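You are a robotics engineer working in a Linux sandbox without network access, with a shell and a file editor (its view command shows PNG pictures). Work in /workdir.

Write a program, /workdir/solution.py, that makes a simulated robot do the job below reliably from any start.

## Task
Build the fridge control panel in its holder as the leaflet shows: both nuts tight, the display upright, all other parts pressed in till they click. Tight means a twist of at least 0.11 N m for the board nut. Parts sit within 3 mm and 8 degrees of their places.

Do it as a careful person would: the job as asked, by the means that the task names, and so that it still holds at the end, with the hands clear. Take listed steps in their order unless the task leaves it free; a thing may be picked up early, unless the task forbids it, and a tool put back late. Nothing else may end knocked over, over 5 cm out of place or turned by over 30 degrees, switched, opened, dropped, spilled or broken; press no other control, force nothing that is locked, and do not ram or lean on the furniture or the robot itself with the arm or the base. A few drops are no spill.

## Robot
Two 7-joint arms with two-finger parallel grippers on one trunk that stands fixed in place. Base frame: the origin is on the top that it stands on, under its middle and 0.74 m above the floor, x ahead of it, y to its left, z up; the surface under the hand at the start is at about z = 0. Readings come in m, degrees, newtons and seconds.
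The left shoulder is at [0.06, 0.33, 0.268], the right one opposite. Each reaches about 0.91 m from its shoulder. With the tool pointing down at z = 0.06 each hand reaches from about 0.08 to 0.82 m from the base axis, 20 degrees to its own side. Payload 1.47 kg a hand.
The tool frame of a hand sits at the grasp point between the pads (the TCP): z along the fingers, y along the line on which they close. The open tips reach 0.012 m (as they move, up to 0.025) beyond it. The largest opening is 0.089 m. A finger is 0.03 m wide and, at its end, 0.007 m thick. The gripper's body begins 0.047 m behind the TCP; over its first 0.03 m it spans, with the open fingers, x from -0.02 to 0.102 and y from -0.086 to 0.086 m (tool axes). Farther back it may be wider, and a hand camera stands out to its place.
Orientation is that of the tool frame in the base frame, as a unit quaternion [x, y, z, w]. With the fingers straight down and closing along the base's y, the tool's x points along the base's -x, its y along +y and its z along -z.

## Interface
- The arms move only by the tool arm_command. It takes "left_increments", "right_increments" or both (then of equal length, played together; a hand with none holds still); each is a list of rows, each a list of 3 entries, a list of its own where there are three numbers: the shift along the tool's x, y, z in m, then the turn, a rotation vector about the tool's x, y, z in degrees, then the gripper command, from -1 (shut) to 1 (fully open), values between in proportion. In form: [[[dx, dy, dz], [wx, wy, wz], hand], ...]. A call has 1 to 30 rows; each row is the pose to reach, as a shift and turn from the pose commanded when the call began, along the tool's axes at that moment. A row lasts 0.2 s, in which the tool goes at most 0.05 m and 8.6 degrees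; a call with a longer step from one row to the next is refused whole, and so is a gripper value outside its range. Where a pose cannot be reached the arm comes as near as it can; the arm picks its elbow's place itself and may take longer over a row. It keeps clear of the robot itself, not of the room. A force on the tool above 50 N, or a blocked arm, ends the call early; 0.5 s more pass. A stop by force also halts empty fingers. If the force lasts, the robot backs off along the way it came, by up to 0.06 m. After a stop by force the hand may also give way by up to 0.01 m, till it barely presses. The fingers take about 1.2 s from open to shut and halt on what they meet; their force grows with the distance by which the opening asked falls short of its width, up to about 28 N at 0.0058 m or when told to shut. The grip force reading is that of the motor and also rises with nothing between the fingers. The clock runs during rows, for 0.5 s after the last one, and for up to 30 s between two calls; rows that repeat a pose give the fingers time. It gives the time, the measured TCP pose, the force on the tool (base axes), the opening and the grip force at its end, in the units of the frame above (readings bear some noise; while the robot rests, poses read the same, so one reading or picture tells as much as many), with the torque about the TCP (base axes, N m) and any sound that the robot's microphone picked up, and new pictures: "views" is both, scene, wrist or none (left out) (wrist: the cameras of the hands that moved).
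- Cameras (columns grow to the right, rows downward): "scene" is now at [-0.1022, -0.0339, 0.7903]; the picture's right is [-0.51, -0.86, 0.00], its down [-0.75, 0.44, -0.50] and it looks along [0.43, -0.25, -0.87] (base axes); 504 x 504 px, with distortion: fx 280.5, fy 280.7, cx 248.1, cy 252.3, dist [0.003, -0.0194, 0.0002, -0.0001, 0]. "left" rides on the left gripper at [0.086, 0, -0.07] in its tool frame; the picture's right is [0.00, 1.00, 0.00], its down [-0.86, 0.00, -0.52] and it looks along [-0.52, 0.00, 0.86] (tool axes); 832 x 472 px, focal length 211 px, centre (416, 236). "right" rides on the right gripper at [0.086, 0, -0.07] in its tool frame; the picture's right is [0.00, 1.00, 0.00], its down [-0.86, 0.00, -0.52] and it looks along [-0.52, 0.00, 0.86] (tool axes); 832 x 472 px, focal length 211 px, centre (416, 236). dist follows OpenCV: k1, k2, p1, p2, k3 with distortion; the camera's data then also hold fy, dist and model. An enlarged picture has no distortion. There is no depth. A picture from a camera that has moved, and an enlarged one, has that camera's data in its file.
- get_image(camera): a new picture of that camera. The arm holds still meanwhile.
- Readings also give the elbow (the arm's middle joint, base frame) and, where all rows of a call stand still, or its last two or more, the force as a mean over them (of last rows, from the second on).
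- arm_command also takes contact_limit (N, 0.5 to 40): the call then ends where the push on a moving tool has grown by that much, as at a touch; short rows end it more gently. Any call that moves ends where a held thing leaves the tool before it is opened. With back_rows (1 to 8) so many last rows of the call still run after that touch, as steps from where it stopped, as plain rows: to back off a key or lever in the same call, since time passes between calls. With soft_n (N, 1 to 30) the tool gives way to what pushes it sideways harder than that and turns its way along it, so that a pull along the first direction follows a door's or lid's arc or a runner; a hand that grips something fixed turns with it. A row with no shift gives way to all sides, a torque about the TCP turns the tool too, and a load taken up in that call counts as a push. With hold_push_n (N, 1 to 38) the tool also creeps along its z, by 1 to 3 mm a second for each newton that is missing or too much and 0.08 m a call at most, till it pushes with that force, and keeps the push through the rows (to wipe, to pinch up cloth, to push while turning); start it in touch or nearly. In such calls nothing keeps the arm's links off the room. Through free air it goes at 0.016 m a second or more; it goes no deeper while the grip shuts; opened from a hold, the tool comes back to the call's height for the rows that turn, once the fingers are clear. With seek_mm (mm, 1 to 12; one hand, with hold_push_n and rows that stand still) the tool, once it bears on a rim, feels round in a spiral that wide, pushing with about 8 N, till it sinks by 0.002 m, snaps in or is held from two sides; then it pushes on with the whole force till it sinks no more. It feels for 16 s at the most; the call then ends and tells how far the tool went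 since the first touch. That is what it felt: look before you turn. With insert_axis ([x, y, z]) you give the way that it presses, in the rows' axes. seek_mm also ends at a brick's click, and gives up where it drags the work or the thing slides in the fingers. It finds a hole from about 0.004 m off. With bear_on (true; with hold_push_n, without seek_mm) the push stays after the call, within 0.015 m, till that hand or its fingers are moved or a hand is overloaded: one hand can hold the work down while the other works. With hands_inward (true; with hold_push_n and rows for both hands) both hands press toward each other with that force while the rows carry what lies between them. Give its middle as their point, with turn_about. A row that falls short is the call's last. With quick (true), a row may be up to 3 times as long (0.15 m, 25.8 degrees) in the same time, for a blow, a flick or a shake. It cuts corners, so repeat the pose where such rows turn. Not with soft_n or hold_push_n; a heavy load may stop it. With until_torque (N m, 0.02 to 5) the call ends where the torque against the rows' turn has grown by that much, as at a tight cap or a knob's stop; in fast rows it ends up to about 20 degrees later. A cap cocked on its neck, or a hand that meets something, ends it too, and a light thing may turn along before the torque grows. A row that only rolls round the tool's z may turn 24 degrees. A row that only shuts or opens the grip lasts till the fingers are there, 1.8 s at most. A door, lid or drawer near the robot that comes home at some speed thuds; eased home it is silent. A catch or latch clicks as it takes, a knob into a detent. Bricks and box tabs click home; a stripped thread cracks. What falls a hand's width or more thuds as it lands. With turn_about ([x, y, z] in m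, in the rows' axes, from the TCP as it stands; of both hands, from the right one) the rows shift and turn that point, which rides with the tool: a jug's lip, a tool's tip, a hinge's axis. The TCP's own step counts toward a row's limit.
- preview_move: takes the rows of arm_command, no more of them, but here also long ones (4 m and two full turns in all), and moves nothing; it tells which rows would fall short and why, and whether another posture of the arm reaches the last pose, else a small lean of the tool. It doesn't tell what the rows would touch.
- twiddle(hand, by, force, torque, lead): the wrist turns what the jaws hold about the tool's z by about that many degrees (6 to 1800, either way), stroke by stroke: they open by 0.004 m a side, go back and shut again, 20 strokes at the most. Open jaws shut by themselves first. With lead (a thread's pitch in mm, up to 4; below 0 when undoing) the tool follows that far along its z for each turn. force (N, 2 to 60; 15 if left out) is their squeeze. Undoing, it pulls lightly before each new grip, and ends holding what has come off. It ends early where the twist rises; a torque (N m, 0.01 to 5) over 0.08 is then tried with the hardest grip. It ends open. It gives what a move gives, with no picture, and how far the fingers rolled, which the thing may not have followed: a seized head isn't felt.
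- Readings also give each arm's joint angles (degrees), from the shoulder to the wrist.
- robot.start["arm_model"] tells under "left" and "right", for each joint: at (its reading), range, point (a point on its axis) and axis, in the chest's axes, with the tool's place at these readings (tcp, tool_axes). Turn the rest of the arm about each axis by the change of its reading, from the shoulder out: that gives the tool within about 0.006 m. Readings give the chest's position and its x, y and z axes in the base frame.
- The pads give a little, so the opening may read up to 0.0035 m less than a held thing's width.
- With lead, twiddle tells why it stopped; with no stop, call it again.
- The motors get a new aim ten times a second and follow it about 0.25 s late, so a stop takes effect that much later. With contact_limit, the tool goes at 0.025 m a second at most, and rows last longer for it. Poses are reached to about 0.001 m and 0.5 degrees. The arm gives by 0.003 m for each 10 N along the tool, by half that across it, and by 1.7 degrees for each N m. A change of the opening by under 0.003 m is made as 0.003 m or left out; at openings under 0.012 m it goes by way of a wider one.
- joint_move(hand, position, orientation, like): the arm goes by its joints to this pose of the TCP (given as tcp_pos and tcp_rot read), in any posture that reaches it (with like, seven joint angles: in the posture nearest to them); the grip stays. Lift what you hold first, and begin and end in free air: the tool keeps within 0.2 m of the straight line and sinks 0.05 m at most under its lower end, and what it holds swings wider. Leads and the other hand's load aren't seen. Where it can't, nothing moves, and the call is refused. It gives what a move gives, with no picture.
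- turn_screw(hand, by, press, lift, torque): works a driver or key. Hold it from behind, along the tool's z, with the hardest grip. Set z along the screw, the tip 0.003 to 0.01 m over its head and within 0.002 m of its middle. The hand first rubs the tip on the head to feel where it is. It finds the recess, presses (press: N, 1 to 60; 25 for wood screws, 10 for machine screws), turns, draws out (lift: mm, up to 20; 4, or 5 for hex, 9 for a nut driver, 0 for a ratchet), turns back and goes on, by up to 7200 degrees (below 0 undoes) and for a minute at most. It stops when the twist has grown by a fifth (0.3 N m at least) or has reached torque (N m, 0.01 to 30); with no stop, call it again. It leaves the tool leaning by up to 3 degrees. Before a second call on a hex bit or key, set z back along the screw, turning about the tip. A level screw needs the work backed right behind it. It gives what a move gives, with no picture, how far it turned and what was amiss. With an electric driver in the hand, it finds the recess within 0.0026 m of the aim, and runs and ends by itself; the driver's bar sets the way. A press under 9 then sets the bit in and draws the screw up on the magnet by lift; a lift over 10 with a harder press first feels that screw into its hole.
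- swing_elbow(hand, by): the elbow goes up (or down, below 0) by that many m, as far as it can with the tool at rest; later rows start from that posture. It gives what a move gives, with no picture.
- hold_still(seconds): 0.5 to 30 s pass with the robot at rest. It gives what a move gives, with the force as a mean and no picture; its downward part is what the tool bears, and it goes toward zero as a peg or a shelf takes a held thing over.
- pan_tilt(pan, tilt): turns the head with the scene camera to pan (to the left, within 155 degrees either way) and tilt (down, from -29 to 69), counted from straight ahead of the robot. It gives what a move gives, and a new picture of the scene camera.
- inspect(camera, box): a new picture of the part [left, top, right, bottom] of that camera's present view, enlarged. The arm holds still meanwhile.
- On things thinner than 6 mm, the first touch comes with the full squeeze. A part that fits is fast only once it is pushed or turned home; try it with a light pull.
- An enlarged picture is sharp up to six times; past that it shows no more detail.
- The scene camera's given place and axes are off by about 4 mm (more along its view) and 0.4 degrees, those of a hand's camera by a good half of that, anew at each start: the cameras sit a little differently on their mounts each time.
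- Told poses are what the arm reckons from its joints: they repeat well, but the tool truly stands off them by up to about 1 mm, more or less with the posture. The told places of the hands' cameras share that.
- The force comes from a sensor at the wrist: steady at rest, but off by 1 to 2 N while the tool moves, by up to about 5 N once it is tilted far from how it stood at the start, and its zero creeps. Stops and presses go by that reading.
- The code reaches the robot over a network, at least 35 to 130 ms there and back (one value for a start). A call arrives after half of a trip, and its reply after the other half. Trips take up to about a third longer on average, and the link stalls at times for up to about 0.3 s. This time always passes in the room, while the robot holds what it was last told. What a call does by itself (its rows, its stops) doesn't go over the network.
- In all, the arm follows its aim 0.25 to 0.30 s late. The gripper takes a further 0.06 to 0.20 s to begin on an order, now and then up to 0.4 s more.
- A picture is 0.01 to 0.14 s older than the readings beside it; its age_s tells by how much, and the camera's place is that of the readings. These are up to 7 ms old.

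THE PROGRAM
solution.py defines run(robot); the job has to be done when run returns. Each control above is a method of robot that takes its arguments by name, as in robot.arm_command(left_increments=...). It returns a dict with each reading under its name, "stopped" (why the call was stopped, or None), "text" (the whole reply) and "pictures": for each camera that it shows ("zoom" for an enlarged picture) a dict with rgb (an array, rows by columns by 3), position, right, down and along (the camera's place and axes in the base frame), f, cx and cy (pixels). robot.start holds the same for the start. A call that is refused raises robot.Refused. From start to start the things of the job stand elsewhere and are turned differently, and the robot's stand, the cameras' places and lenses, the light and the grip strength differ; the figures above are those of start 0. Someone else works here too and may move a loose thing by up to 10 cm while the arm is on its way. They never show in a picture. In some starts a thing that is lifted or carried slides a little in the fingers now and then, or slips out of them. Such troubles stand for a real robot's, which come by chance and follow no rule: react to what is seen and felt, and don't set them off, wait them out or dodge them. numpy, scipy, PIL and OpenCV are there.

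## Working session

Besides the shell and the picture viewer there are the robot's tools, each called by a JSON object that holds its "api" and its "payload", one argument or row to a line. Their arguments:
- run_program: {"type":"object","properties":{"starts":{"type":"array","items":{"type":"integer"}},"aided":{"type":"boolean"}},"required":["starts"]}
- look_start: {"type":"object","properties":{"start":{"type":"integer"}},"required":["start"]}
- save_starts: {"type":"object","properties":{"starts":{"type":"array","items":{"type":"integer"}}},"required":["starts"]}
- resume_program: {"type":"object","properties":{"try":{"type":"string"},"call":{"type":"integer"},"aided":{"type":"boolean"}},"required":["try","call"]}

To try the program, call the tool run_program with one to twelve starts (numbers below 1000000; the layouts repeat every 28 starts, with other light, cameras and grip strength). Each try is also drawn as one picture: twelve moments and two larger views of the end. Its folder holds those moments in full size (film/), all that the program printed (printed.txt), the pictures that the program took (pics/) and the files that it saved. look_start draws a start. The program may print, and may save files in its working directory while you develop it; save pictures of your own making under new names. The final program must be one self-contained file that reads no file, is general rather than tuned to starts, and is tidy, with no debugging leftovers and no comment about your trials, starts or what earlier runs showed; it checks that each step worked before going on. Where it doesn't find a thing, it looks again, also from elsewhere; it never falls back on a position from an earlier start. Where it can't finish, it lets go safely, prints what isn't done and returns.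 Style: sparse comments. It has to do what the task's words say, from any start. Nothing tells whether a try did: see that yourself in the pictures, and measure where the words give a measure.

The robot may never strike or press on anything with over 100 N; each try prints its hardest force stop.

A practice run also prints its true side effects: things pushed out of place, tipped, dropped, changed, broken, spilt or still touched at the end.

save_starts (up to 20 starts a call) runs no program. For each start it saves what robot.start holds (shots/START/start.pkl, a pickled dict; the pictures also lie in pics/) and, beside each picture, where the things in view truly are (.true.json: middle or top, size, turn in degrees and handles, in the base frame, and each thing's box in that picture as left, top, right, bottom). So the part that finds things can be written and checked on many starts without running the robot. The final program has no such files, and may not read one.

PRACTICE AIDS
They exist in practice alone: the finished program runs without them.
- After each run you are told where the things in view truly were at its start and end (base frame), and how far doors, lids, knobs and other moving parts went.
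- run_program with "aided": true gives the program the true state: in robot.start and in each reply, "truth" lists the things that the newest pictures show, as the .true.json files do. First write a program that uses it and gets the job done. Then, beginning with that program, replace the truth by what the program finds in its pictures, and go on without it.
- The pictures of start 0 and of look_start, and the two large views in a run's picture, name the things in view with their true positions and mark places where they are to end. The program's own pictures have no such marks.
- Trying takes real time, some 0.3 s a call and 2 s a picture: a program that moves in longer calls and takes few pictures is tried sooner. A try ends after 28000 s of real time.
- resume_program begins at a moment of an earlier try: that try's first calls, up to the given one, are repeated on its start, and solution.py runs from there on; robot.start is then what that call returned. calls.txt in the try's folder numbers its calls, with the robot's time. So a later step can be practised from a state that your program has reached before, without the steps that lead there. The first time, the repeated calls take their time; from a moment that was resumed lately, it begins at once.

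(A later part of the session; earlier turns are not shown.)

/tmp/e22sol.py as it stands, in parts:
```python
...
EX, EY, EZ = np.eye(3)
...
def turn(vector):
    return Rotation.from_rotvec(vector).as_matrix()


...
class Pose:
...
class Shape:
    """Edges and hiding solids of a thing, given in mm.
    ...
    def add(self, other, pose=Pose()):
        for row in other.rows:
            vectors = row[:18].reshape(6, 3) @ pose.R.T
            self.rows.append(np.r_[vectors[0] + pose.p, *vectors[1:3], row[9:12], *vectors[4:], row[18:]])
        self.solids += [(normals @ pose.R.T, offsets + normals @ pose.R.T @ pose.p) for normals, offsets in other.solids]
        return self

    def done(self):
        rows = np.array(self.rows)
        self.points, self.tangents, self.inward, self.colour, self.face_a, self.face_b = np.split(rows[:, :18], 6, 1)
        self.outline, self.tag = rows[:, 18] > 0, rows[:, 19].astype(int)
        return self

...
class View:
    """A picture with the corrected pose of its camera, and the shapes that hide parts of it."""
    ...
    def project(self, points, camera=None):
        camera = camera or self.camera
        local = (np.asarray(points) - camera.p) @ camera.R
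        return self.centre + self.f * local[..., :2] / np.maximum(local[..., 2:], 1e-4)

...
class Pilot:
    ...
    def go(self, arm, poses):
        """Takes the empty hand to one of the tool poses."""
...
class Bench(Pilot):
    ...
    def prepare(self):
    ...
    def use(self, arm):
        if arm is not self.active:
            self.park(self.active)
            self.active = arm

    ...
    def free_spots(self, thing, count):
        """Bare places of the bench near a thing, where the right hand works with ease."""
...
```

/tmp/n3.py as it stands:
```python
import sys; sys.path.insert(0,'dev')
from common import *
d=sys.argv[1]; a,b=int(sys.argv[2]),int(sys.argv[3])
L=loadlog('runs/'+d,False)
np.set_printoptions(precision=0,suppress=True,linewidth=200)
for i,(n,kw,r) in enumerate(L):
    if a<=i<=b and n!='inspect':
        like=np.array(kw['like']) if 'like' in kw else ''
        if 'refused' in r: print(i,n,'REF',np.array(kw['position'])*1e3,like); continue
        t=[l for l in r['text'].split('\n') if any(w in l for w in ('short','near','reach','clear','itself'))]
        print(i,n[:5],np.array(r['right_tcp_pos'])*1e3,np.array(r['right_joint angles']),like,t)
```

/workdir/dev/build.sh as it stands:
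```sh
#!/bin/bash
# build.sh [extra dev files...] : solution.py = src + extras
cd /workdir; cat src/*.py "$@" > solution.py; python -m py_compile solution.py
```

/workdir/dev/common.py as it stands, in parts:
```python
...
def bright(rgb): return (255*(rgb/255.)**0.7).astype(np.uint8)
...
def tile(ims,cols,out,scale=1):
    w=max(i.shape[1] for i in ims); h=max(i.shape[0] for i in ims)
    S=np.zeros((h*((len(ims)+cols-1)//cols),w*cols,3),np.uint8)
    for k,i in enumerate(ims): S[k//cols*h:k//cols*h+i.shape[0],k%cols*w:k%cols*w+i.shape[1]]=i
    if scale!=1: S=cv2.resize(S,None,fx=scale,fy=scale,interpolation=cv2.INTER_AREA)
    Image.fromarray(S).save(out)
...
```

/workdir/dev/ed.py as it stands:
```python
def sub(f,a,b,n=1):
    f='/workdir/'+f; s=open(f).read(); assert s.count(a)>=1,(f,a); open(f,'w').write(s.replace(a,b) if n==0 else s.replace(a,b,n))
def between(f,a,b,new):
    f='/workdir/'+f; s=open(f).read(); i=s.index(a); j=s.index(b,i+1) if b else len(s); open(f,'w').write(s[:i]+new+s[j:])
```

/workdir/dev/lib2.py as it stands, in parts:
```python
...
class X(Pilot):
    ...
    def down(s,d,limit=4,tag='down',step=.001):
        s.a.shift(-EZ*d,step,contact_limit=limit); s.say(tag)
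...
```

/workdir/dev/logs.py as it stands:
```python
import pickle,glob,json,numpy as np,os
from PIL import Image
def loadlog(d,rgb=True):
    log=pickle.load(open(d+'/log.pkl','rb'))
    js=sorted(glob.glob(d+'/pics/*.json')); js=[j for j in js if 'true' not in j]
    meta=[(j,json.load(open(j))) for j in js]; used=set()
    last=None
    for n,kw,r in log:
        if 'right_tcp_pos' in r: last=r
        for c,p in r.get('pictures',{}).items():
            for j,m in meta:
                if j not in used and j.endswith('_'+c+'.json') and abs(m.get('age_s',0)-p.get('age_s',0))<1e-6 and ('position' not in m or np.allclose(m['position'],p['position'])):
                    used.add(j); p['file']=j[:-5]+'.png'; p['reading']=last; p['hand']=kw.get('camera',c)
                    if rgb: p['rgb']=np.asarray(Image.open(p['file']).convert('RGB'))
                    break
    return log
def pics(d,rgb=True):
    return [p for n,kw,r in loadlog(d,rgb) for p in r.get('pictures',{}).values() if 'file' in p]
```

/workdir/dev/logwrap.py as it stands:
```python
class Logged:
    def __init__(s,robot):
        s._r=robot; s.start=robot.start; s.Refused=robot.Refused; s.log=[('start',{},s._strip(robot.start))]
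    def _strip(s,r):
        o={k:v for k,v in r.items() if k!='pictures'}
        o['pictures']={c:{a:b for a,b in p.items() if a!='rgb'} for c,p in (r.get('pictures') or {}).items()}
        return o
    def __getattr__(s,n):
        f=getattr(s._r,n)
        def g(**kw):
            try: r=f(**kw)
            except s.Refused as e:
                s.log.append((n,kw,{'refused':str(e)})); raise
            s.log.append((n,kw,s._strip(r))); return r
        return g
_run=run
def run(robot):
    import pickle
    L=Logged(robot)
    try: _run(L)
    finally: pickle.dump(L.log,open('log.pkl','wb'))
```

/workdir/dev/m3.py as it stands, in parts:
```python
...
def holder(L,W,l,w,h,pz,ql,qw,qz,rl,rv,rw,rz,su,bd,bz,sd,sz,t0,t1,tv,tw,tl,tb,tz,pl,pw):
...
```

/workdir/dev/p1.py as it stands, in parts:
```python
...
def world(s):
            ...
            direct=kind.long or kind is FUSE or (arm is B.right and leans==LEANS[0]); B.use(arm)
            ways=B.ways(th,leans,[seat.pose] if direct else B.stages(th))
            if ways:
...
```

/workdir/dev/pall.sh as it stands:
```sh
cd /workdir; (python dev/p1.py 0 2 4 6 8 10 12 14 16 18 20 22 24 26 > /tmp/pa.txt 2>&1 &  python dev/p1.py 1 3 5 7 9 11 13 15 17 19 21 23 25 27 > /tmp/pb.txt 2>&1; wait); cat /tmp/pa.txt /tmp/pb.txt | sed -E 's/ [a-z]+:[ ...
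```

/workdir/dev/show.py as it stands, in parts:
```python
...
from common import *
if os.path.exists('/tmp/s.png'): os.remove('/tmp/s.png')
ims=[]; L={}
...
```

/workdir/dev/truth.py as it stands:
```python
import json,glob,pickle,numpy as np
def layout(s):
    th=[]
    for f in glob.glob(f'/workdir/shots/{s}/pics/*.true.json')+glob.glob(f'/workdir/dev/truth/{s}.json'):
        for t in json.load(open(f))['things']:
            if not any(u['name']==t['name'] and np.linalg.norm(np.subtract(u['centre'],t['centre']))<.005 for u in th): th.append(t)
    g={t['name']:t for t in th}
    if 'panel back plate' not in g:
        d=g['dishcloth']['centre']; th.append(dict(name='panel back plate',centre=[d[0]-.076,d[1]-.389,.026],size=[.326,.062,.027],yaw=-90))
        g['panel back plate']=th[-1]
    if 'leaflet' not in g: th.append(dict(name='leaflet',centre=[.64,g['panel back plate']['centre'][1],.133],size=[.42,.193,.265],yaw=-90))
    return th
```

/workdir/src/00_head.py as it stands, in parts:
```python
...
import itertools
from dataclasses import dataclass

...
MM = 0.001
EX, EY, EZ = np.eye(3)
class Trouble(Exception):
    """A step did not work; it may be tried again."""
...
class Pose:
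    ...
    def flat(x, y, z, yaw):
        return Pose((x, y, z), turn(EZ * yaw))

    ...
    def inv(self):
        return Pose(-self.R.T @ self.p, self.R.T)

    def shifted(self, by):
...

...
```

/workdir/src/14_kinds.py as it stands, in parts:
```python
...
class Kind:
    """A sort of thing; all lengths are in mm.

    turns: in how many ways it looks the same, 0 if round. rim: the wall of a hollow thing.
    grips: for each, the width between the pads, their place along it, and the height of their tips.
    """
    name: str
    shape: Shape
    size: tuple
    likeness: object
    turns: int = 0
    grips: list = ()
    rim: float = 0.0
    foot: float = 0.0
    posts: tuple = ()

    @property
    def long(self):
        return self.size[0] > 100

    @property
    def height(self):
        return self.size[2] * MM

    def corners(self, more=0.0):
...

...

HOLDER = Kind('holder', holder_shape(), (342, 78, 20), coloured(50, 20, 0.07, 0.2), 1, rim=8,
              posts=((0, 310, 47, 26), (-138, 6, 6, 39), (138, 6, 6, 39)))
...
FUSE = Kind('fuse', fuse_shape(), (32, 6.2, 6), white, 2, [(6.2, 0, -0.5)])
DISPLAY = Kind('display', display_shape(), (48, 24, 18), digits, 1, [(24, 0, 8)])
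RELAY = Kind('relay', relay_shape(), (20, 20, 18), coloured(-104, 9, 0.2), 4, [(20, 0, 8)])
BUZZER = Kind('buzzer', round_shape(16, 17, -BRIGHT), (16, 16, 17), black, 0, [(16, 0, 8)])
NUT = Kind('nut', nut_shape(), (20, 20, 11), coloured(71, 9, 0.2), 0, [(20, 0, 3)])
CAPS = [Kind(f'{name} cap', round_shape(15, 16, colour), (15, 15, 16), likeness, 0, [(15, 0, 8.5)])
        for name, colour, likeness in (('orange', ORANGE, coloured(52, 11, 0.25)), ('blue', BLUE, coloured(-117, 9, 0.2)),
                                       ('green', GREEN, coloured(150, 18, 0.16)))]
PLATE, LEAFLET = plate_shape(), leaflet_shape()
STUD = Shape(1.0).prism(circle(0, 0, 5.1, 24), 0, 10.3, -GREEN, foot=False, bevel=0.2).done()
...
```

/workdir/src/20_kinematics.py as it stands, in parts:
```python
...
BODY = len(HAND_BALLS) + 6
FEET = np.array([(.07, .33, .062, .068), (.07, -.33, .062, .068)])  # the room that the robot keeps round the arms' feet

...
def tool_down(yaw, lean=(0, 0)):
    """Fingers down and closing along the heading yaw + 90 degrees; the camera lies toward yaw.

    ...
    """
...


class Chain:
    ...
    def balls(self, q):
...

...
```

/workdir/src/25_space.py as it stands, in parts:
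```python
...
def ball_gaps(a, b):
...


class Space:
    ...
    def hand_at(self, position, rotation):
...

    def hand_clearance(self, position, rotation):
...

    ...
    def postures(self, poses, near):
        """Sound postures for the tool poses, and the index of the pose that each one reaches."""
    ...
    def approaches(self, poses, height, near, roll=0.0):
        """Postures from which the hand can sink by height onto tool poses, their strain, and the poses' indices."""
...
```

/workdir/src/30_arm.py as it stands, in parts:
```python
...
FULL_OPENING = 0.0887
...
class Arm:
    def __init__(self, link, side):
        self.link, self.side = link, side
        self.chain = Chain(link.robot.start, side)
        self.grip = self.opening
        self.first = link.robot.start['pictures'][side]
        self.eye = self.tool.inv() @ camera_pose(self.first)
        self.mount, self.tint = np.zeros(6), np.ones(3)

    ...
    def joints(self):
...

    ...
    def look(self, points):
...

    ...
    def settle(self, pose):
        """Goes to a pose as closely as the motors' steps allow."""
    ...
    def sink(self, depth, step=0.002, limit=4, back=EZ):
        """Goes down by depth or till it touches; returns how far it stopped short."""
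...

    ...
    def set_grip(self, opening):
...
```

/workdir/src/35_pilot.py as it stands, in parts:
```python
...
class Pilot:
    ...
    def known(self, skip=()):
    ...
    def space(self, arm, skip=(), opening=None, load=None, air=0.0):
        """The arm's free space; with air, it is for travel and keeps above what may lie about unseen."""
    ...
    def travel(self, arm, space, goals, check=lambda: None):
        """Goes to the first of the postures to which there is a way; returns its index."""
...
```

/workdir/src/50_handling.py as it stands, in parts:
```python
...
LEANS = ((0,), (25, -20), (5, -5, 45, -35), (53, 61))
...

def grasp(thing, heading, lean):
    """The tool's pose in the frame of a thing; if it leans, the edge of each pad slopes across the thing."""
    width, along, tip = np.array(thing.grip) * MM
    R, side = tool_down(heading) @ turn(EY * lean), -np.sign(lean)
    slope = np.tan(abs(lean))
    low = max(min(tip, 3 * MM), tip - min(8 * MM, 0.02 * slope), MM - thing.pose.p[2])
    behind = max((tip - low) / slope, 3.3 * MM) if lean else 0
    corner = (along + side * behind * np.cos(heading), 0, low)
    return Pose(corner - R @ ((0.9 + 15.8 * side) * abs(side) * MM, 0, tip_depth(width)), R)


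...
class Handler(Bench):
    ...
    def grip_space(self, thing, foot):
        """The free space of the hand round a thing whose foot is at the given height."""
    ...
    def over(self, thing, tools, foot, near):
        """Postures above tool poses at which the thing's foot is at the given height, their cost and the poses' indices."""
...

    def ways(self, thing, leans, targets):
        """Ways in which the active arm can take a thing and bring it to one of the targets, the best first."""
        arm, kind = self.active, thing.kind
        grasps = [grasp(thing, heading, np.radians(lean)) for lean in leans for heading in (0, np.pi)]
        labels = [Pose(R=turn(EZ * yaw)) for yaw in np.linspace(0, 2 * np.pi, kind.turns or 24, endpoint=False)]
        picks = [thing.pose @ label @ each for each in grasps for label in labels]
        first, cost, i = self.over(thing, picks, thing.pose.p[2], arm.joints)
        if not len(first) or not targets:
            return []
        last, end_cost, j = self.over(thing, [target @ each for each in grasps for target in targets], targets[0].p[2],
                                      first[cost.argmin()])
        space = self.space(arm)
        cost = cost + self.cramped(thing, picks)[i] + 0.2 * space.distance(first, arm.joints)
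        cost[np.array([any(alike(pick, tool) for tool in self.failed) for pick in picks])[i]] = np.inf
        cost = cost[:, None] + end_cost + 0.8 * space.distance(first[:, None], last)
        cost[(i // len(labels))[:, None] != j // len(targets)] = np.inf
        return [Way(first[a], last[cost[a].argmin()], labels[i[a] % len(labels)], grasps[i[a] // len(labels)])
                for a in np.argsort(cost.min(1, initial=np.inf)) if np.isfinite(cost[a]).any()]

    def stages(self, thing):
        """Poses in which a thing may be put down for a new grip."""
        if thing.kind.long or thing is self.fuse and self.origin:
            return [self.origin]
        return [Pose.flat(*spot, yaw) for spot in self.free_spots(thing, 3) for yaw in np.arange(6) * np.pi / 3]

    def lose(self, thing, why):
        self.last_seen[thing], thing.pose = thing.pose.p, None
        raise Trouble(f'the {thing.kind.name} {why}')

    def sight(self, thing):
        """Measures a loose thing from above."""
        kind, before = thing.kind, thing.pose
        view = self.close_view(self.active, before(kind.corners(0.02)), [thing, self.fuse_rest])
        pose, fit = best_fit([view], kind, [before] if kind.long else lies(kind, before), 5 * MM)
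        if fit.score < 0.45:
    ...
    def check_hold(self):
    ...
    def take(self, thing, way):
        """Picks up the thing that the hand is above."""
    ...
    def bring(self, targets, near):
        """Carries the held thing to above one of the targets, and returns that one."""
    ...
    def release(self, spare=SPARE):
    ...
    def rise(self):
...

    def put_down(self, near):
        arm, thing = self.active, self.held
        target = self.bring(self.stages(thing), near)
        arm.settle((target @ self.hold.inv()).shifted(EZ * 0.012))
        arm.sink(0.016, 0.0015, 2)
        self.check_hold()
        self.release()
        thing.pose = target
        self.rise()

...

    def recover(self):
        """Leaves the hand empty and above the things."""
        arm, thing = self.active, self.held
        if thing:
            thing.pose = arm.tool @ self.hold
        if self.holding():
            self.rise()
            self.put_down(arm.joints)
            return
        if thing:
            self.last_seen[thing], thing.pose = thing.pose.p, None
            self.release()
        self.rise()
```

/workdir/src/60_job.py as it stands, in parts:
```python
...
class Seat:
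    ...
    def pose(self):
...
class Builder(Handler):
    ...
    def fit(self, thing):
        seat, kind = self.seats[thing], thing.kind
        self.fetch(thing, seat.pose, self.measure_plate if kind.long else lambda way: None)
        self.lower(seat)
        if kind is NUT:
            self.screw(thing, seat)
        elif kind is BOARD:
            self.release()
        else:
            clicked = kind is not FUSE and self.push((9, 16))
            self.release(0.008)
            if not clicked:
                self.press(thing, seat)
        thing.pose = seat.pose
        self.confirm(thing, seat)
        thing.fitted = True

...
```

```bash
cd /workdir && cat > dev/p2.py <<'EOF'
from p1 import *
for a in sys.argv[1:]:
    s,k=a.split(':'); s=int(s)
    B=world(s); th=[t for t in B.things if t.pose and t.kind.name.startswith(k)][-1]; th.grip=th.kind.grips[0]
    for t in B.seats:
        if t is th: break
        t.pose=B.seats[t].pose; t.fitted=True
    print(s,k,th.pose.p,'holder',B.holder.pose.p,'leaf',B.leaflet.p,'near',[(t.kind.name,t.pose.p) for t in B.known([th]) if np.linalg.norm(t.pose.p-th.pose.p)<.07])
    for arm in (B.right,B.left):
        B.use(arm); sp=B.grip_space(th,0); out=[]
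        for lean in (0,15,20,25,30,35,45,53,61):
            picks=[th.pose@Pose(R=turn(EZ*y))@grasp(th,0,np.radians(lean)) for y in np.arange(24)*np.pi/12]
            P,Rr=np.array([p.p for p in picks]),np.array([p.R for p in picks])
            hc=sp.hand_clearance(P,Rr); H=sp.hand_at(P,Rr); base=B.right.chain.balls(B.right.joints[None])[0][:5]
            g=np.array([ball_gaps(H,base)-.004,ball_gaps(H[:,:BODY],base)-.022,ball_gaps(H,FEET)-.004,ball_gaps(H[:,:BODY],FEET)-.02]); j=g.min(0).argmax()
            q,i=sp.postures(picks,arm.joints); q2,c,i2=sp.approaches(picks,.06,arm.joints)
            out.append(f'{lean}: {(hc>0).sum()}/{len(set(i))}/{len(set(i2))} {(g[:,j]*1e3).round()}'+(f'c{c.min():.1f}' if len(c) else ''))
        print('  ',arm.side,'\n     '.join(out), len(B.stages(th)))
EOF
python dev/p2.py 14:blue 19:blue
```

```text
14 no nut
14 blue [ 0.093 -0.26   0.   ] holder [ 0.315 -0.165  0.   ] leaf [ 0.541  -0.0983  0.    ] near []
   right 0: 24/0/0 [-30. -48. -24. -40.]
     15: 24/0/0 [-12. -30. -14. -30.]
     20: 24/0/0 [-13. -31. -13. -29.]
     25: 24/0/0 [-13. -30. -13. -28.]
     30: 24/0/0 [-13. -28. -13. -26.]
     35: 24/0/0 [-13. -25. -13. -23.]
     45: 24/0/0 [ -1. -10.  -5.   1.]
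     53: 24/0/0 [-1.  9. -2.  8.]
     61: 24/0/0 [ 2. 18. -1. 13.] 18
   left 0: 24/0/0 [-30. -48. -24. -40.]
     15: 24/0/0 [-12. -30. -14. -30.]
     20: 24/0/0 [-13. -31. -13. -29.]
     25: 24/0/0 [-13. -30. -13. -28.]
     30: 24/0/0 [-13. -28. -13. -26.]
     35: 24/0/0 [-13. -25. -13. -23.]
     45: 24/0/0 [ -1. -10.  -5.   1.]
     53: 24/0/0 [-1.  9. -2.  8.]
     61: 24/0/0 [ 2. 18. -1. 13.] 18
19 blue [ 0.577 -0.522  0.   ] holder [ 0.315 -0.365  0.   ] leaf [ 0.545 -0.365  0.   ] near []
   right 0: 0/0/0 [438. 420. 420. 404.]
     15: 0/0/0 [448. 430. 430. 414.]
     20: 0/0/0 [451. 433. 433. 417.]
     25: 0/0/0 [453. 435. 435. 419.]
     30: 0/0/0 [455. 437. 437. 421.]
     35: 0/0/0 [459. 444. 445. 429.]
     45: 0/0/0 [470. 463. 456. 447.]
     53: 0/0/0 [472. 482. 458. 466.]
     61: 0/0/0 [474. 491. 461. 478.] 18
   left 0: 0/0/0 [438. 420. 420. 404.]
     15: 0/0/0 [448. 430. 430. 414.]
     20: 0/0/0 [451. 433. 433. 417.]
     25: 0/0/0 [453. 435. 435. 419.]
     30: 0/0/0 [455. 437. 437. 421.]
     35: 0/0/0 [459. 444. 445. 429.]
     45: 0/0/0 [470. 463. 456. 447.]
     53: 0/0/0 [472. 482. 458. 466.]
     61: 0/0/0 [474. 491. 461. 478.] 18
```

```bash
cd /workdir; cat > /tmp/e4.py <<'EOF'
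import sys; sys.path.insert(0,'/workdir/dev')
from ed import *
sub('src/20_kinematics.py','.062, .068), (.07, -.33, .062, .068)','.062, .066), (.07, -.33, .062, .066)')
sub('src/14_kinds.py','''    posts: tuple = ()
''','''    posts: tuple = ()
    tipping: tuple = None
''')
sub('src/14_kinds.py','''and the height of their tips.
''','''and the height of their tips.
    tipping: the grip by which a thing that has fallen over is given a quarter turn.
''')
sub('src/14_kinds.py','''HOLDER = Kind(''','''def quarter_turns(kind, count):
    """How a thing stands on the bench after quarter turns, each of which takes its +x side down."""
    R = turn(EY * count * np.pi / 2)
    return Pose(EZ * (np.abs(R[2]) @ kind.size) * MM / 2, R) @ Pose(-EZ * kind.height / 2)


def fallen(kind, count):
    """A small thing that has gone over its long edge: by two quarter turns it is upside down, by three on its side."""
    across = Pose(R=turn(EZ * np.pi / 2))
    frame = quarter_turns(replace(kind, size=np.abs(across.R) @ kind.size), count) @ across
    length, width, height = np.abs(frame.R) @ kind.size
    turns, tipping = (kind.turns and max(kind.turns, 2), (0, height - 5.5)) if count == 2 else (1, (5.5 - length / 2, height / 2))
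    return Kind(kind.name, Shape(kind.shape.spacing).add(kind.shape, frame).done(), (length, width, height), kind.likeness,
                turns, [(width, 0, height / 2 - 3.5)], tipping=(width, *tipping))


HOLDER = Kind(''')
sub('src/14_kinds.py','''PLATE, LEAFLET =''','''FORMS = {kind.name: (kind, fallen(kind, 3), fallen(kind, 2)) for kind in (DISPLAY, RELAY, BUZZER, NUT, *CAPS)}
PLATE, LEAFLET =''')
sub('src/00_head.py','import dataclass','import dataclass, replace')
# handling
sub('src/50_handling.py','''SPARE = ''','''TIPPING = ((0, 58), (180, -32))  # heading and lean
SPARE = ''')
sub('src/50_handling.py','''    width, along, tip = np.array(thing.grip) * MM
''','''    (width, along, tip), (heading, lean) = np.array(grip) * MM, np.radians(angles)
''')
sub('src/50_handling.py','def grasp(thing, heading, lean):','def grasp(thing, grip, angles):')
sub('src/50_handling.py','def ways(self, thing, leans, targets):','def ways(self, thing, angles, targets):')
sub('src/50_handling.py','[grasp(thing, heading, np.radians(lean)) for lean in leans for heading in (0, np.pi)]','[grasp(thing, thing.grip, each) for each in angles]')
sub('src/50_handling.py','''        return [Pose.flat(*spot, yaw) for spot in self.free_spots(thing, 3) for yaw in np.arange(6) * np.pi / 3]
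''','''        return [Pose.flat(*spot, yaw) for spot in self.free_spots(thing, 3) for yaw in np.arange(6) * np.pi / 3]

    def handy_stages(self, thing):
        """The stages, for a fallen thing only those from which it can be tipped."""
        stages = self.stages(thing)
        if not thing.kind.tipping:
            return stages
        tools = [stage @ grasp(thing, thing.kind.tipping, angles) for stage in stages for angles in TIPPING]
        _, cost, index = self.over(thing, tools, 0, self.active.joints)
        return [stages[i] for i in np.unique(index[cost < cost.min(initial=9) + 0.5] // len(TIPPING))]
''')
between('src/50_handling.py','    def put_down(','    def recover(','''    def set_down(self, target):
        arm, thing = self.active, self.held
        arm.settle((target @ self.hold.inv()).shifted(EZ * 0.01))
        arm.sink(0.026, 0.0015, 2)
        self.check_hold()
        self.release()
        self.rise()

    def put_down(self, near):
        thing = self.held
        target = self.bring(self.handy_stages(thing), near)
        self.set_down(target)
        thing.pose = target

    def approach(self, thing, targets, before):
        """Takes a hand to above a thing; returns the way to take it, and whether that suits the targets."""
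        kind = thing.kind
        options = [(self.right, kind.tipping, TIPPING)] * bool(kind.tipping)
        options += [(arm, grip, list(itertools.product((0, 180), leans)))
                    for arm in (self.right, self.left) for leans in LEANS[kind is FUSE:] for grip in kind.grips]
        for index, (arm, thing.grip, angles) in enumerate(options):
            direct = index == 0 or kind.long or kind is FUSE
            self.use(arm)
            ways = self.ways(thing, angles, targets if direct else self.handy_stages(thing))
            if not ways:
                continue
            try:
                before(ways[0])
                arm.set_grip(thing.width + SPARE)
                return ways[self.travel(arm, self.space(arm, air=0.005), [way.first for way in ways])], direct
            except NoWay:
                continue
        self.failed.clear()
        raise Trouble(f'the {kind.name} is out of reach')

    def fetch(self, thing, targets, before=lambda way: None):
        """Takes a thing in a grip that suits its targets, if need be by way of a free spot, and brings it above one."""
        for _ in range(2):
            way, direct = self.approach(thing, targets, before)
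            self.take(thing, way)
            if direct:
                return self.bring(targets, way.last)
            self.put_down(way.last)
        raise Trouble(f'the {thing.kind.name} is hard to get at')

    def tip_over(self, thing):
        """Gives a fallen thing a quarter turn: from upside down onto its side, or from there upright."""
        forms, turned = FORMS[thing.kind.name], quarter_turns(thing.kind, 1)
        target = self.fetch(thing, [(stage @ turned).shifted(EZ * 0.012) for stage in self.stages(thing)])
        self.set_down(target)
        stand = target @ turned.inv()
        thing.kind, thing.pose = forms[forms.index(thing.kind) - 1], Pose.flat(*stand.p[:2], 0, stand.yaw)

''')
sub('src/60_job.py','self.fetch(thing, seat.pose, ','self.fetch(thing, [seat.pose], ')
EOF
python /tmp/e4.py; cat > dev/e24.py <<'EOF'


def run(robot):
    B=Builder(robot); B.prepare()
    def shots(th,tag):
        arm=B.right; arm.set_grip(FULL_OPENING)
        for hd in (180,90):
            try: B.go(arm,[Pose(th.pose.p+EZ*.1,tool_down(np.radians(hd)))])
            except Trouble as e: print(e); continue
            arm.look(th.pose(th.kind.corners(.03)))
            t=min(_S['truth'],key=lambda t:np.linalg.norm(th.pose.p-t['centre']))
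            print(tag,th.kind.name,'call',_S['n'],th.pose.p*1e3,round(np.degrees(th.pose.yaw)),t['name'],t['centre'],t.get('yaw'),t.get('tilt'))
        th.pose=Pose.flat(*t['centre'][:2],0,th.pose.yaw)
    B.sight=lambda th:None
    for th in {6:(B.caps[2],B.buzzer,B.nuts[0]),34:(B.relay,B.display)}[6 if len(robot.start['truth'])>0 and START_A else 34]:
        kind=th.kind; F=FORMS[kind.name]
        try:
            th.kind=replace(F[2]); FORMS[kind.name]=(F[0],F[1],th.kind); th.pose=th.pose@Pose(R=turn(EZ*np.pi/2))
            B.tip_over(th); shots(th,'lying')
            B.tip_over(th); th.kind=F[2]; FORMS[kind.name]=F; th.pose=th.pose; shots(th,'inverted')
            B.tip_over(th); shots(th,'lying2')
            B.tip_over(th); shots(th,'upright')
        except Trouble as e: print('TROUBLE',kind.name,e); B.recover()
EOF
sed -i 's/for th in {6:.*/for th in ((B.caps[2],B.buzzer,B.nuts[0]) if B.holder.pose.p[1]>-.19 else (B.relay,B.display)):/' dev/e24.py
dev/build.sh dev/spy.py dev/e24.py dev/logwrap.py && python - <<'EOF'
import sys; sys.path.insert(0,'/workdir/dev')
from truth import layout
for s in (2,7,16,21): print(s,[(t['name'],t['centre'][:2]) for t in layout(s) if t['name'] in('relay','number display','panel back plate')])
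EOF
```

```text
2 [('relay', [0.155, 0.063]), ('number display', [0.178, -0.008]), ('panel back plate', [0.315, -0.215])]
7 [('relay', [0.439, -0.066]), ('number display', [0.208, -0.478]), ('panel back plate', [0.265, -0.215])]
16 [('relay', [0.242, -0.441]), ('number display', [0.424, 0.026]), ('panel back plate', [0.315, -0.215])]
21 [('relay', [0.315, 0.09]), ('number display', [0.104, -0.174]), ('panel back plate', [0.315, -0.215])]
```

```bash
cd /workdir && python - <<'EOF'
import sys; sys.path.insert(0,'/workdir/dev')
from ed import *
sub('src/50_handling.py','''        thing.kind, thing.pose = forms[forms.index(thing.kind) - 1], Pose.flat(*stand.p[:2], 0, stand.yaw)
''','''        thing.kind = forms[forms.index(thing.kind) - 1]
        thing.pose = Pose.flat(*stand.p[:2], 0, stand.yaw + np.pi / 2 * (thing.kind is forms[0]))
''')
sub('dev/e24.py',"th.kind=F[2]; FORMS[kind.name]=F; th.pose=th.pose;","th.kind=F[2]; FORMS[kind.name]=F; th.pose=th.pose@Pose(R=turn(-EZ*np.pi/2));")
sub('dev/p1.py',"B.ways(th,leans,","B.ways(th,list(itertools.product((0,180),leans)),")
EOF
dev/build.sh dev/spy.py dev/e24.py dev/logwrap.py
```

```text
(no output)
```

{"api": "run_program", "payload": {
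  "starts": [6,16],
  "aided": true
}}

```text
start 6: the program crashed; ended at 114 s after 64 calls; force stops 0; side effects: none; picture: runs/024_start6/film.png
truly, at the start (base frame, m): circuit board middle [0.206, -0.202, 0.025], turned -93.0 degrees; board nut middle [0.343, 0.073, 0.006], turned -178.0 degrees; board nut middle [0.397, -0.254, 0.006], turned 67.0 degrees; fuse middle [0.399, -0.004, 0.015], turned -97.0 degrees; relay middle [0.301, 0.118, 0.009], turned -88.0 degrees; buzzer middle [0.413, -0.438, 0.009], turned -105.0 degrees; number display middle [0.217, 0.0, 0.009], turned -179.0 degrees; panel cover middle [0.48, -0.165, 0.017], turned -90.0 degrees; orange key cap middle [0.279, -0.449, 0.008], turned -87.0 degrees; blue key cap middle [0.127, -0.041, 0.008], turned -81.0 degrees; green key cap middle [0.382, -0.121, 0.008], turned 115.0 degrees; fuse rest middle [0.399, -0.004, 0.007], turned -97.0 degrees; panel back plate middle [0.315, -0.165, 0.026], turned -90.0 degrees; board rest middle [0.206, -0.202, 0.006], turned -93.0 degrees; leaflet middle [0.646, -0.198, 0.133], turned -85.0 degrees; dishcloth middle [0.391, 0.224, 0.016], its own corners [[0.37, 0.206, 0.001], [0.388, 0.119, 0.009], [0.335, 0.232, 0.035], [0.481, 0.317, 0.001]], 32% lying open
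truly, at the end (base frame, m): circuit board middle [0.206, -0.202, 0.025], turned -93.0 degrees; board nut middle [0.343, 0.073, 0.006], turned -178.0 degrees; board nut middle [0.397, -0.254, 0.006], turned 67.0 degrees; fuse middle [0.399, -0.004, 0.015], turned -97.0 degrees; relay middle [0.301, 0.118, 0.009], turned -88.0 degrees; buzzer middle [0.452, -0.43, 0.008], turned 149.0 degrees; number display middle [0.217, 0.0, 0.009], turned -179.0 degrees; panel cover middle [0.48, -0.165, 0.017], turned -90.0 degrees; orange key cap middle [0.279, -0.449, 0.008], turned -87.0 degrees; blue key cap middle [0.127, -0.041, 0.008], turned -81.0 degrees; green key cap middle [0.378, -0.087, 0.008], turned 42.0 degrees; leaflet middle [0.646, -0.198, 0.133], turned -85.0 degrees; panel back plate middle [0.315, -0.165, 0.026], turned -90.0 degrees; board rest middle [0.206, -0.202, 0.006], turned -93.0 degrees; scouring block middle [0.265, 0.346, 0.039], turned 0.0 degrees; mist bottle middle [0.265, 0.417, 0.056], turned -90.0 degrees
TROUBLE green cap the right arm was stopped on its way
a place is out of reach of the right arm
a place is out of reach of the right arm
Traceback (most recent call last):
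  File "solution.py", line 2033, in run
    try: _run(L)
         ~~~~^^^
  File "solution.py", line 2009, in run
    B.tip_over(th); shots(th,'lying')
                    ~~~~~^^^^^^^^^^^^
  File "solution.py", line 2003, in shots
    th.pose=Pose.flat(*t['centre'][:2],0,th.pose.yaw)
                       ^
UnboundLocalError: cannot access local variable 't' where it is not associated with a value

start 16: the program crashed; ended at 153 s after 88 calls; force stops 0; side effects: none; picture: runs/024_start16/film.png
truly, at the start (base frame, m): circuit board middle [0.225, -0.036, 0.019], turned -98.0 degrees; board nut middle [0.129, -0.065, 0.006], turned 148.0 degrees; board nut middle [0.153, -0.259, 0.006], turned -23.0 degrees; fuse middle [0.389, -0.14, 0.015], turned -88.0 degrees; relay middle [0.242, -0.441, 0.009], turned -102.0 degrees; number display middle [0.424, 0.026, 0.009], turned -126.0 degrees; panel cover middle [0.483, -0.245, 0.017], turned -94.0 degrees; orange key cap middle [0.231, -0.479, 0.008], turned 26.0 degrees; green key cap middle [0.427, -0.461, 0.008], turned 154.0 degrees; fuse rest middle [0.389, -0.14, 0.007], turned -88.0 degrees; panel back plate middle [0.315, -0.215, 0.026], turned -90.0 degrees; leaflet middle [0.649, -0.206, 0.133], turned -90.0 degrees; dishcloth middle [0.391, 0.174, 0.016], its own corners [[0.37, 0.156, 0.001], [0.388, 0.069, 0.009], [0.335, 0.182, 0.035], [0.481, 0.267, 0.001]], 32% lying open; board rest middle [0.216, -0.281, 0.006], turned -91.0 degrees
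truly, at the end (base frame, m): circuit board middle [0.225, -0.036, 0.019], turned -98.0 degrees; board nut middle [0.129, -0.065, 0.006], turned 148.0 degrees; board nut middle [0.153, -0.259, 0.006], turned -23.0 degrees; fuse middle [0.389, -0.14, 0.015], turned -88.0 degrees; relay middle [0.34, -0.48, 0.009], turned 150.0 degrees; buzzer middle [0.156, -0.305, 0.009], turned 162.0 degrees; number display middle [0.424, 0.026, 0.009], turned -126.0 degrees; panel cover middle [0.483, -0.245, 0.017], turned -94.0 degrees; orange key cap middle [0.231, -0.479, 0.008], turned 26.0 degrees; blue key cap middle [0.175, -0.435, 0.008], turned 56.0 degrees; green key cap middle [0.427, -0.461, 0.008], turned 154.0 degrees; board rest middle [0.216, -0.281, 0.006], turned -91.0 degrees; panel back plate middle [0.315, -0.215, 0.026], turned -90.0 degrees; fuse rest middle [0.389, -0.14, 0.007], turned -88.0 degrees; mist bottle middle [0.265, 0.367, 0.056], turned -90.0 degrees; leaflet middle [0.649, -0.206, 0.133], turned -90.0 degrees
a place is out of reach of the right arm
lying relay call 50 [ 290. -471.    0.] 60 relay [0.292, -0.47, 0.01] 150.0 90
a place is out of reach of the right arm
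a place is out of reach of the right arm
Traceback (most recent call last):
  File "solution.py", line 2033, in run
    try: _run(L)
         ~~~~^^^
  File "solution.py", line 2010, in run
    B.tip_over(th); th.kind=F[2]; FORMS[kind.name]=F; th.pose=th.pose@Pose(R=turn(-EZ*np.pi/2)); shots(th,'inverted')
                                                                                                 ~~~~~^^^^^^^^^^^^^^^
  File "solution.py", line 2003, in shots
    th.pose=Pose.flat(*t['centre'][:2],0,th.pose.yaw)
                       ^
UnboundLocalError: cannot access local variable 't' where it is not associated with a value
```

```bash
cd /workdir && cut -c1-220 runs/024_start6/trace.txt | tail -n +2; cut -c1-220 runs/024_start16/trace.txt | tail -n +2; python /tmp/n3.py 024_start6 36 46 | cut -c1-200
```

```text
  44 t75 sink 0.4 of 18 F[-0.3 -0.2  0.1]
  46 t79 take == green cap right o14.8 lean31 q[ 36.  18.   7. 119. -19.  72. -20.]
  48 t84 STOP joint_move stopped (right hand): the held thing left the tool; the commanded pose is now the measured one
  54 t93 sink -0.0 of 18 F[-0.1  0.   0.1]
  56 t97 take == buzzer right o15.7 lean58 q[ 27.  12. -13. 143. -61.  65. 152.]
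  61 t108 sink 6.7 of 26 F[-0.4 -0.1  0.3]
  37 t62 sink 0.8 of 18 F[-0.1  0.1  0.2]
  39 t65 take == relay right o20.1 lean32 q[  83.   22. -106.  150.   12.   70.  -25.]
  43 t74 sink 8.3 of 26 F[-0.1  0.1  0.8]
  61 t103 sink 0.3 of 18 F[0.  0.1 0.1]
  63 t107 take == relay right o20.1 lean0 q[-36. -25.   6. 167.   4.  38. -93.]
  68 t118 sink 15.4 of 26 F[-0.1  0.3  0.4]
  70 t122 put_down 
  79 t135 sink -0.1 of 18 F[-0.1  0.1  0.2]
  81 t138 take == relay right o20.1 lean32 q[ 33.  12. -51. 133.  -1.  70. -19.]
  85 t148 sink 7.5 of 26 F[-0.2  0.4  0.6]
36 arm_c [450. -86. 250.] [-18.  -4.  49. 116.   3.  67. 120.]  []
37 joint [430. -86. 198.] [  1.   4.  34. 117.  -4.  68.  73.] [  0.   4.  35. 117.  -4.  68.  73.] []
38 joint [406. -93. 138.] [ 18.  11.  21. 118. -12.  70.  26.] [ 19.  11.  21. 118. -12.  70.  26.] []
39 joint [ 385. -110.   84.] [ 37.  19.   7. 118. -19.  72. -20.] [ 37.  19.   6. 119. -19.  72. -21.] []
40 arm_c [ 386. -112.   52.] [ 36.  22.   7. 119. -20.  68. -19.]  []
41 arm_c [ 385. -110.   51.] [ 36.  23.   7. 119. -20.  68. -19.]  []
42 arm_c [ 385. -111.   52.] [ 36.  22.   7. 120. -20.  68. -19.]  []
43 arm_c [ 385. -110.   51.] [ 36.  22.   7. 120. -20.  67. -19.]  []
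44 arm_c [ 385. -110.   33.] [ 36.  24.   7. 120. -21.  65. -18.]  []
45 arm_c [ 385. -111.   33.] [ 36.  24.   7. 120. -21.  65. -18.]  []
46 arm_c [ 386. -111.   84.] [ 36.  18.   8. 119. -19.  72. -20.]  []
```

```bash
cd /workdir && python - <<'EOF'
import sys; sys.path.insert(0,'/workdir/dev')
from ed import *
between('dev/e24.py','        arm=B.right; arm.set_grip','            arm.look(','''        arm=B.right; arm.set_grip(.045); done=0
        for hd in (None,180,90,-90,0):
            if hd is not None:
                if done>1: break
                try: B.go(arm,[Pose(th.pose.p+EZ*z,tool_down(np.radians(hd))) for z in (.085,.11)])
                except Trouble as e: continue
                done+=1
''')
sub('dev/e24.py','(B.caps[2],B.buzzer,B.nuts[0])','(B.caps[0],B.buzzer,B.nuts[0])')
EOF
dev/build.sh dev/spy.py dev/e24.py dev/logwrap.py
```

```text
(no output)
```

{"api": "run_program", "payload": {
  "starts": [6,16],
  "aided": true
}}

```text
start 6: the program ran to its end; ended at 398 s after 254 calls; force stops 0; side effects: fp key orange on the floor; picture: runs/025_start6/film.png
truly, at the start (base frame, m): circuit board middle [0.206, -0.202, 0.025], turned -93.0 degrees; board nut middle [0.343, 0.073, 0.006], turned -178.0 degrees; board nut middle [0.397, -0.254, 0.006], turned 67.0 degrees; fuse middle [0.399, -0.004, 0.015], turned -97.0 degrees; relay middle [0.301, 0.118, 0.009], turned -88.0 degrees; buzzer middle [0.413, -0.438, 0.009], turned -105.0 degrees; number display middle [0.217, 0.0, 0.009], turned -179.0 degrees; panel cover middle [0.48, -0.165, 0.017], turned -90.0 degrees; orange key cap middle [0.279, -0.449, 0.008], turned -87.0 degrees; blue key cap middle [0.127, -0.041, 0.008], turned -81.0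 degrees; green key cap middle [0.382, -0.121, 0.008], turned 115.0 degrees; fuse rest middle [0.399, -0.004, 0.007], turned -97.0 degrees; panel back plate middle [0.315, -0.165, 0.026], turned -90.0 degrees; board rest middle [0.206, -0.202, 0.006], turned -93.0 degrees; leaflet middle [0.646, -0.198, 0.133], turned -85.0 degrees; dishcloth middle [0.391, 0.224, 0.016], its own corners [[0.37, 0.206, 0.001], [0.388, 0.119, 0.009], [0.335, 0.232, 0.035], [0.481, 0.317, 0.001]], 32% lying open
truly, at the end (base frame, m): circuit board middle [0.206, -0.202, 0.025], turned -93.0 degrees; board nut middle [0.343, 0.073, 0.006], turned -178.0 degrees; board nut middle [0.398, -0.236, 0.006], turned 101.0 degrees; fuse middle [0.399, -0.004, 0.015], turned -97.0 degrees; relay middle [0.301, 0.118, 0.009], turned -88.0 degrees; buzzer middle [0.399, -0.391, 0.008], turned 90.0 degrees; number display middle [0.217, 0.0, 0.009], turned -179.0 degrees; panel cover middle [0.48, -0.165, 0.017], turned -90.0 degrees; orange key cap middle [-1.198, -0.128, -0.732], turned -98.0 degrees; blue key cap middle [0.127, -0.041, 0.008], turned -81.0 degrees; green key cap middle [0.382, -0.121, 0.008], turned 115.0 degrees; panel back plate middle [0.314, -0.164, 0.026], turned -90.0 degrees; board rest middle [0.206, -0.202, 0.006], turned -93.0 degrees; leaflet middle [0.646, -0.198, 0.133], turned -85.0 degrees; fuse rest middle [0.399, -0.004, 0.007], turned -97.0 degrees; scouring block middle [0.265, 0.346, 0.039], turned 0.0 degrees
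lying orange cap call 48 [ 350. -431.    0.] 60 orange key cap [0.348, -0.423, 0.008] -177.0 91
TROUBLE orange cap the right arm was stopped on its way
lying buzzer call 91 [ 450. -431.    0.] 120 buzzer [0.449, -0.428, 0.008] 31.0 90
inverted buzzer call 133 [ 430. -401.    0.] 120 buzzer [0.428, -0.401, 0.009] -27.0 180
inverted buzzer call 141 [ 430. -401.    0.] 120 buzzer [0.428, -0.401, 0.009] -27.0 180
inverted buzzer call 144 [ 430. -401.    0.] 120 buzzer [0.428, -0.401, 0.009] -27.0 180
lying2 buzzer call 162 [ 400. -421.    0.] 120 buzzer [0.398, -0.416, 0.008] -150.0 90
lying2 buzzer call 169 [ 400. -421.    0.] 120 buzzer [0.398, -0.416, 0.008] -150.0 90
lying2 buzzer call 173 [ 400. -421.    0.] 120 buzzer [0.398, -0.416, 0.008] -150.0 90
TROUBLE buzzer there is no free way for the right arm
lying nut call 227 [ 400. -211.    0.] 120 board nut [0.391, -0.196, 0.006] 103.0 180
lying nut call 231 [ 400. -211.    0.] 120 board nut [0.391, -0.196, 0.006] 103.0 180
lying nut call 233 [ 400. -211.    0.] 120 board nut [0.391, -0.196, 0.006] 103.0 180
TROUBLE nut the nut is not in the fingers

start 16: the program ran to its end; ended at 418 s after 254 calls; force stops 0; side effects: none; picture: runs/025_start16/film.png
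truly, at the start (base frame, m): circuit board middle [0.225, -0.036, 0.019], turned -98.0 degrees; board nut middle [0.129, -0.065, 0.006], turned 148.0 degrees; board nut middle [0.153, -0.259, 0.006], turned -23.0 degrees; fuse middle [0.389, -0.14, 0.015], turned -88.0 degrees; relay middle [0.242, -0.441, 0.009], turned -102.0 degrees; number display middle [0.424, 0.026, 0.009], turned -126.0 degrees; panel cover middle [0.483, -0.245, 0.017], turned -94.0 degrees; orange key cap middle [0.231, -0.479, 0.008], turned 26.0 degrees; green key cap middle [0.427, -0.461, 0.008], turned 154.0 degrees; fuse rest middle [0.389, -0.14, 0.007], turned -88.0 degrees; panel back plate middle [0.315, -0.215, 0.026], turned -90.0 degrees; leaflet middle [0.649, -0.206, 0.133], turned -90.0 degrees; dishcloth middle [0.391, 0.174, 0.016], its own corners [[0.37, 0.156, 0.001], [0.388, 0.069, 0.009], [0.335, 0.182, 0.035], [0.481, 0.267, 0.001]], 32% lying open; board rest middle [0.216, -0.281, 0.006], turned -91.0 degrees
truly, at the end (base frame, m): circuit board middle [0.225, -0.036, 0.019], turned -98.0 degrees; board nut middle [0.129, -0.065, 0.006], turned 148.0 degrees; board nut middle [0.153, -0.259, 0.006], turned -23.0 degrees; fuse middle [0.389, -0.14, 0.015], turned -88.0 degrees; relay middle [0.382, -0.42, 0.009], turned 30.0 degrees; number display middle [0.321, 0.048, 0.009], turned 30.0 degrees; panel cover middle [0.483, -0.245, 0.017], turned -94.0 degrees; orange key cap middle [0.231, -0.479, 0.008], turned 26.0 degrees; green key cap middle [0.351, -0.507, 0.008], turned 155.0 degrees; dishcloth middle [0.391, 0.174, 0.016], its own corners [[0.37, 0.156, 0.001], [0.388, 0.07, 0.01], [0.335, 0.182, 0.035], [0.481, 0.267, 0.001]], 32% lying open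; fuse rest middle [0.389, -0.14, 0.007], turned -88.0 degrees; scouring block middle [0.265, 0.296, 0.039], turned 0.0 degrees; panel back plate middle [0.315, -0.215, 0.026], turned -90.0 degrees; mist bottle middle [0.265, 0.367, 0.056], turned -90.0 degrees; board rest middle [0.216, -0.281, 0.006], turned -91.0 degrees; drip cup middle [0.265, 0.438, 0.022], turned -90.0 degrees
lying relay call 47 [ 290. -471.    0.] 60 relay [0.291, -0.47, 0.01] 148.0 90
lying relay call 50 [ 290. -471.    0.] 60 relay [0.291, -0.47, 0.01] 148.0 90
lying relay call 54 [ 290. -471.    0.] 60 relay [0.291, -0.47, 0.01] 148.0 90
inverted relay call 95 [ 340. -481.    0.] 60 relay [0.341, -0.48, 0.009] 150.0 180
lying2 relay call 110 [ 360. -451.    0.] 60 relay [0.361, -0.45, 0.01] -30.0 90
lying2 relay call 114 [ 360. -451.    0.] 60 relay [0.361, -0.45, 0.01] -30.0 90
lying2 relay call 117 [ 360. -451.    0.] 60 relay [0.361, -0.45, 0.01] -30.0 90
upright relay call 152 [ 380. -421.    0.] -150 relay [0.382, -0.42, 0.009] 30.0 0
upright relay call 158 [ 380. -421.    0.] -150 relay [0.382, -0.42, 0.009] 30.0 0
upright relay call 161 [ 380. -421.    0.] -150 relay [0.382, -0.42, 0.009] 30.0 0
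lying display call 177 [350.  29.   0.] 180 number display [0.351, 0.029, 0.012] 90.0 90
lying display call 182 [350.  29.   0.] 180 number display [0.351, 0.029, 0.012] 90.0 90
lying display call 184 [350.  29.   0.] 180 number display [0.351, 0.029, 0.012] 90.0 90
inverted display call 202 [320.  49.   0.] 0 number display [0.32, 0.049, 0.01] -90.0 180
inverted display call 205 [320.  49.   0.] 0 number display [0.32, 0.049, 0.01] -90.0 180
inverted display call 207 [320.  49.   0.] 0 number display [0.32, 0.049, 0.01] -90.0 180
lying2 display call 223 [350.  29.   0.] 60 number display [0.351, 0.029, 0.012] 150.0 90
lying2 display call 226 [350.  29.   0.] 60 number display [0.351, 0.029, 0.012] 150.0 90
lying2 display call 228 [350.  29.   0.] 60 number display [0.351, 0.029, 0.012] 150.0 90
upright display call 248 [320.  49.   0.] 30 number display [0.321, 0.048, 0.009] 30.0 0
upright display call 252 [320.  49.   0.] 30 number display [0.321, 0.048, 0.009] 30.0 0
upright display call 254 [320.  49.   0.] 30 number display [0.321, 0.048, 0.009] 30.0 0
```

```bash
cd /workdir; cat > /tmp/v1.py <<'EOF'
import sys; sys.path.insert(0,'/workdir/dev')
from common import *
ims=[]
for d,ks in (('025_start6',[48,91,133,141,144,162,169,173,227,231]),('025_start16',[47,50,54,95,110,114,117,158,177,182,184,202,205,226])):
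    L=loadlog('runs/'+d)
    for k in ks:
        p=L[k][2]['pictures']['zoom']; v=View(p); T=[t for t in L[k][2]['truth'] if t['name'] in('orange key cap','buzzer','board nut','relay','number display')]
        t=min(T,key=lambda t:np.linalg.norm(v.project(np.array(t['centre']))-v.size/2)); c=v.project(np.array(t['centre'])); s=v.f*.03/np.linalg.norm(v.camera.p-t['centre'])*(1 if 'disp' in t['name'] else .7)
        im=cv2.resize(cv2.getRectSubPix(p['rgb'],(int(2.4*s),int(2.4*s)),tuple(c.tolist())),(200,200),interpolation=cv2.INTER_CUBIC); im=bright(im)
        cv2.putText(im,f"{k} {t['name'][:5]} {t['tilt']}",(3,14),0,.5,(255,0,0)); ims.append(im)
tile(ims,6,'/tmp/s.png')
EOF
python /tmp/v1.py; grep -v "^.*sink\|take ==" runs/025_start6/trace.txt | tail -n +2 | cut -c1-150; sed -n 2,14p runs/025_start6/trace.txt | cut -c1-150
```

```text
  63 t101 put_down 
  73 t117 STOP joint_move stopped (right hand): the held thing left the tool; the commanded pose is now the measured one
  74 t119 HEARD thud, thud, thud, thud
  75 t120 HEARD thud
 109 t178 put_down 
 188 t296 STOP arm_command stopped in row 5 (right hand): the arm was blocked (forearm on something outside); the commanded pose is now the measured o
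 188 t296 TEXT the right forearm leant on something, up to 20 N
 189 t299 TEXT the right forearm leant on something, up to 7 N
 190 t299 REFUSED joint_move was refused: it found no way there; nothing moved
 190 t299 RAISE put_down NoWay there is no free way for the right arm
 191 t300 STOP arm_command stopped in row 4 (right hand): the arm was blocked (forearm on something outside); the commanded pose is now the measured o
 191 t300 TEXT the right forearm leant on something, up to 19 N
 192 t302 TEXT the right forearm leant on something, up to 17 N
 193 t302 REFUSED joint_move was refused: it found no way there; nothing moved
 196 t306 REFUSED joint_move was refused: it found no way there; nothing moved
 197 t306 REFUSED joint_move was refused: it found no way there; nothing moved
 198 t306 REFUSED joint_move was refused: it found no way there; nothing moved
 207 t320 put_down 
 244 t382 put_down 
 252 t394 RAISE take Trouble the nut is not in the fingers
  35 t56 sink 0.7 of 18 F[ 0.  -0.3  0.1]
  37 t60 take == orange cap right o14.4 lean58 q[-98. -48. 106. 143.   6.  68. 126.]
  44 t72 sink 7.7 of 26 F[-0.1 -0.3  0.2]
  53 t86 sink -0.2 of 18 F[-0.2 -0.2 -0.1]
  55 t89 take == orange cap right o14.8 lean0 q[-57. -21.  43. 161.  24.  38. -95.]
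  61 t98 sink 16.8 of 26 F[ 0.  -0.1  0.2]
  63 t101 put_down 
  70 t112 sink 0.1 of 18 F[-0.3 -0.4  0.2]
  72 t115 take == orange cap right o14.8 lean32 q[ -2. -19.   4. 167. 120.   0.  63.]
  73 t117 STOP joint_move stopped (right hand): the held thing left the tool; the commanded pose is now the measured one
  74 t119 HEARD thud, thud, thud, thud
  75 t120 HEARD thud
  81 t129 sink 0.1 of 18 F[-0.1 -0.1  0.3]Traceback (most recent call last):
  File "/tmp/v1.py", line 8, in <module>
    t=min(T,key=lambda t:np.linalg.norm(v.project(np.array(t['centre']))-v.size/2)); c=v.project(np.array(t['centre'])); s=v.f*.03/np.linalg.norm(v.camera.p-t['centre'])*(1 if 'disp' in t['name'] else .7)
ValueError: min() iterable argument is empty
```

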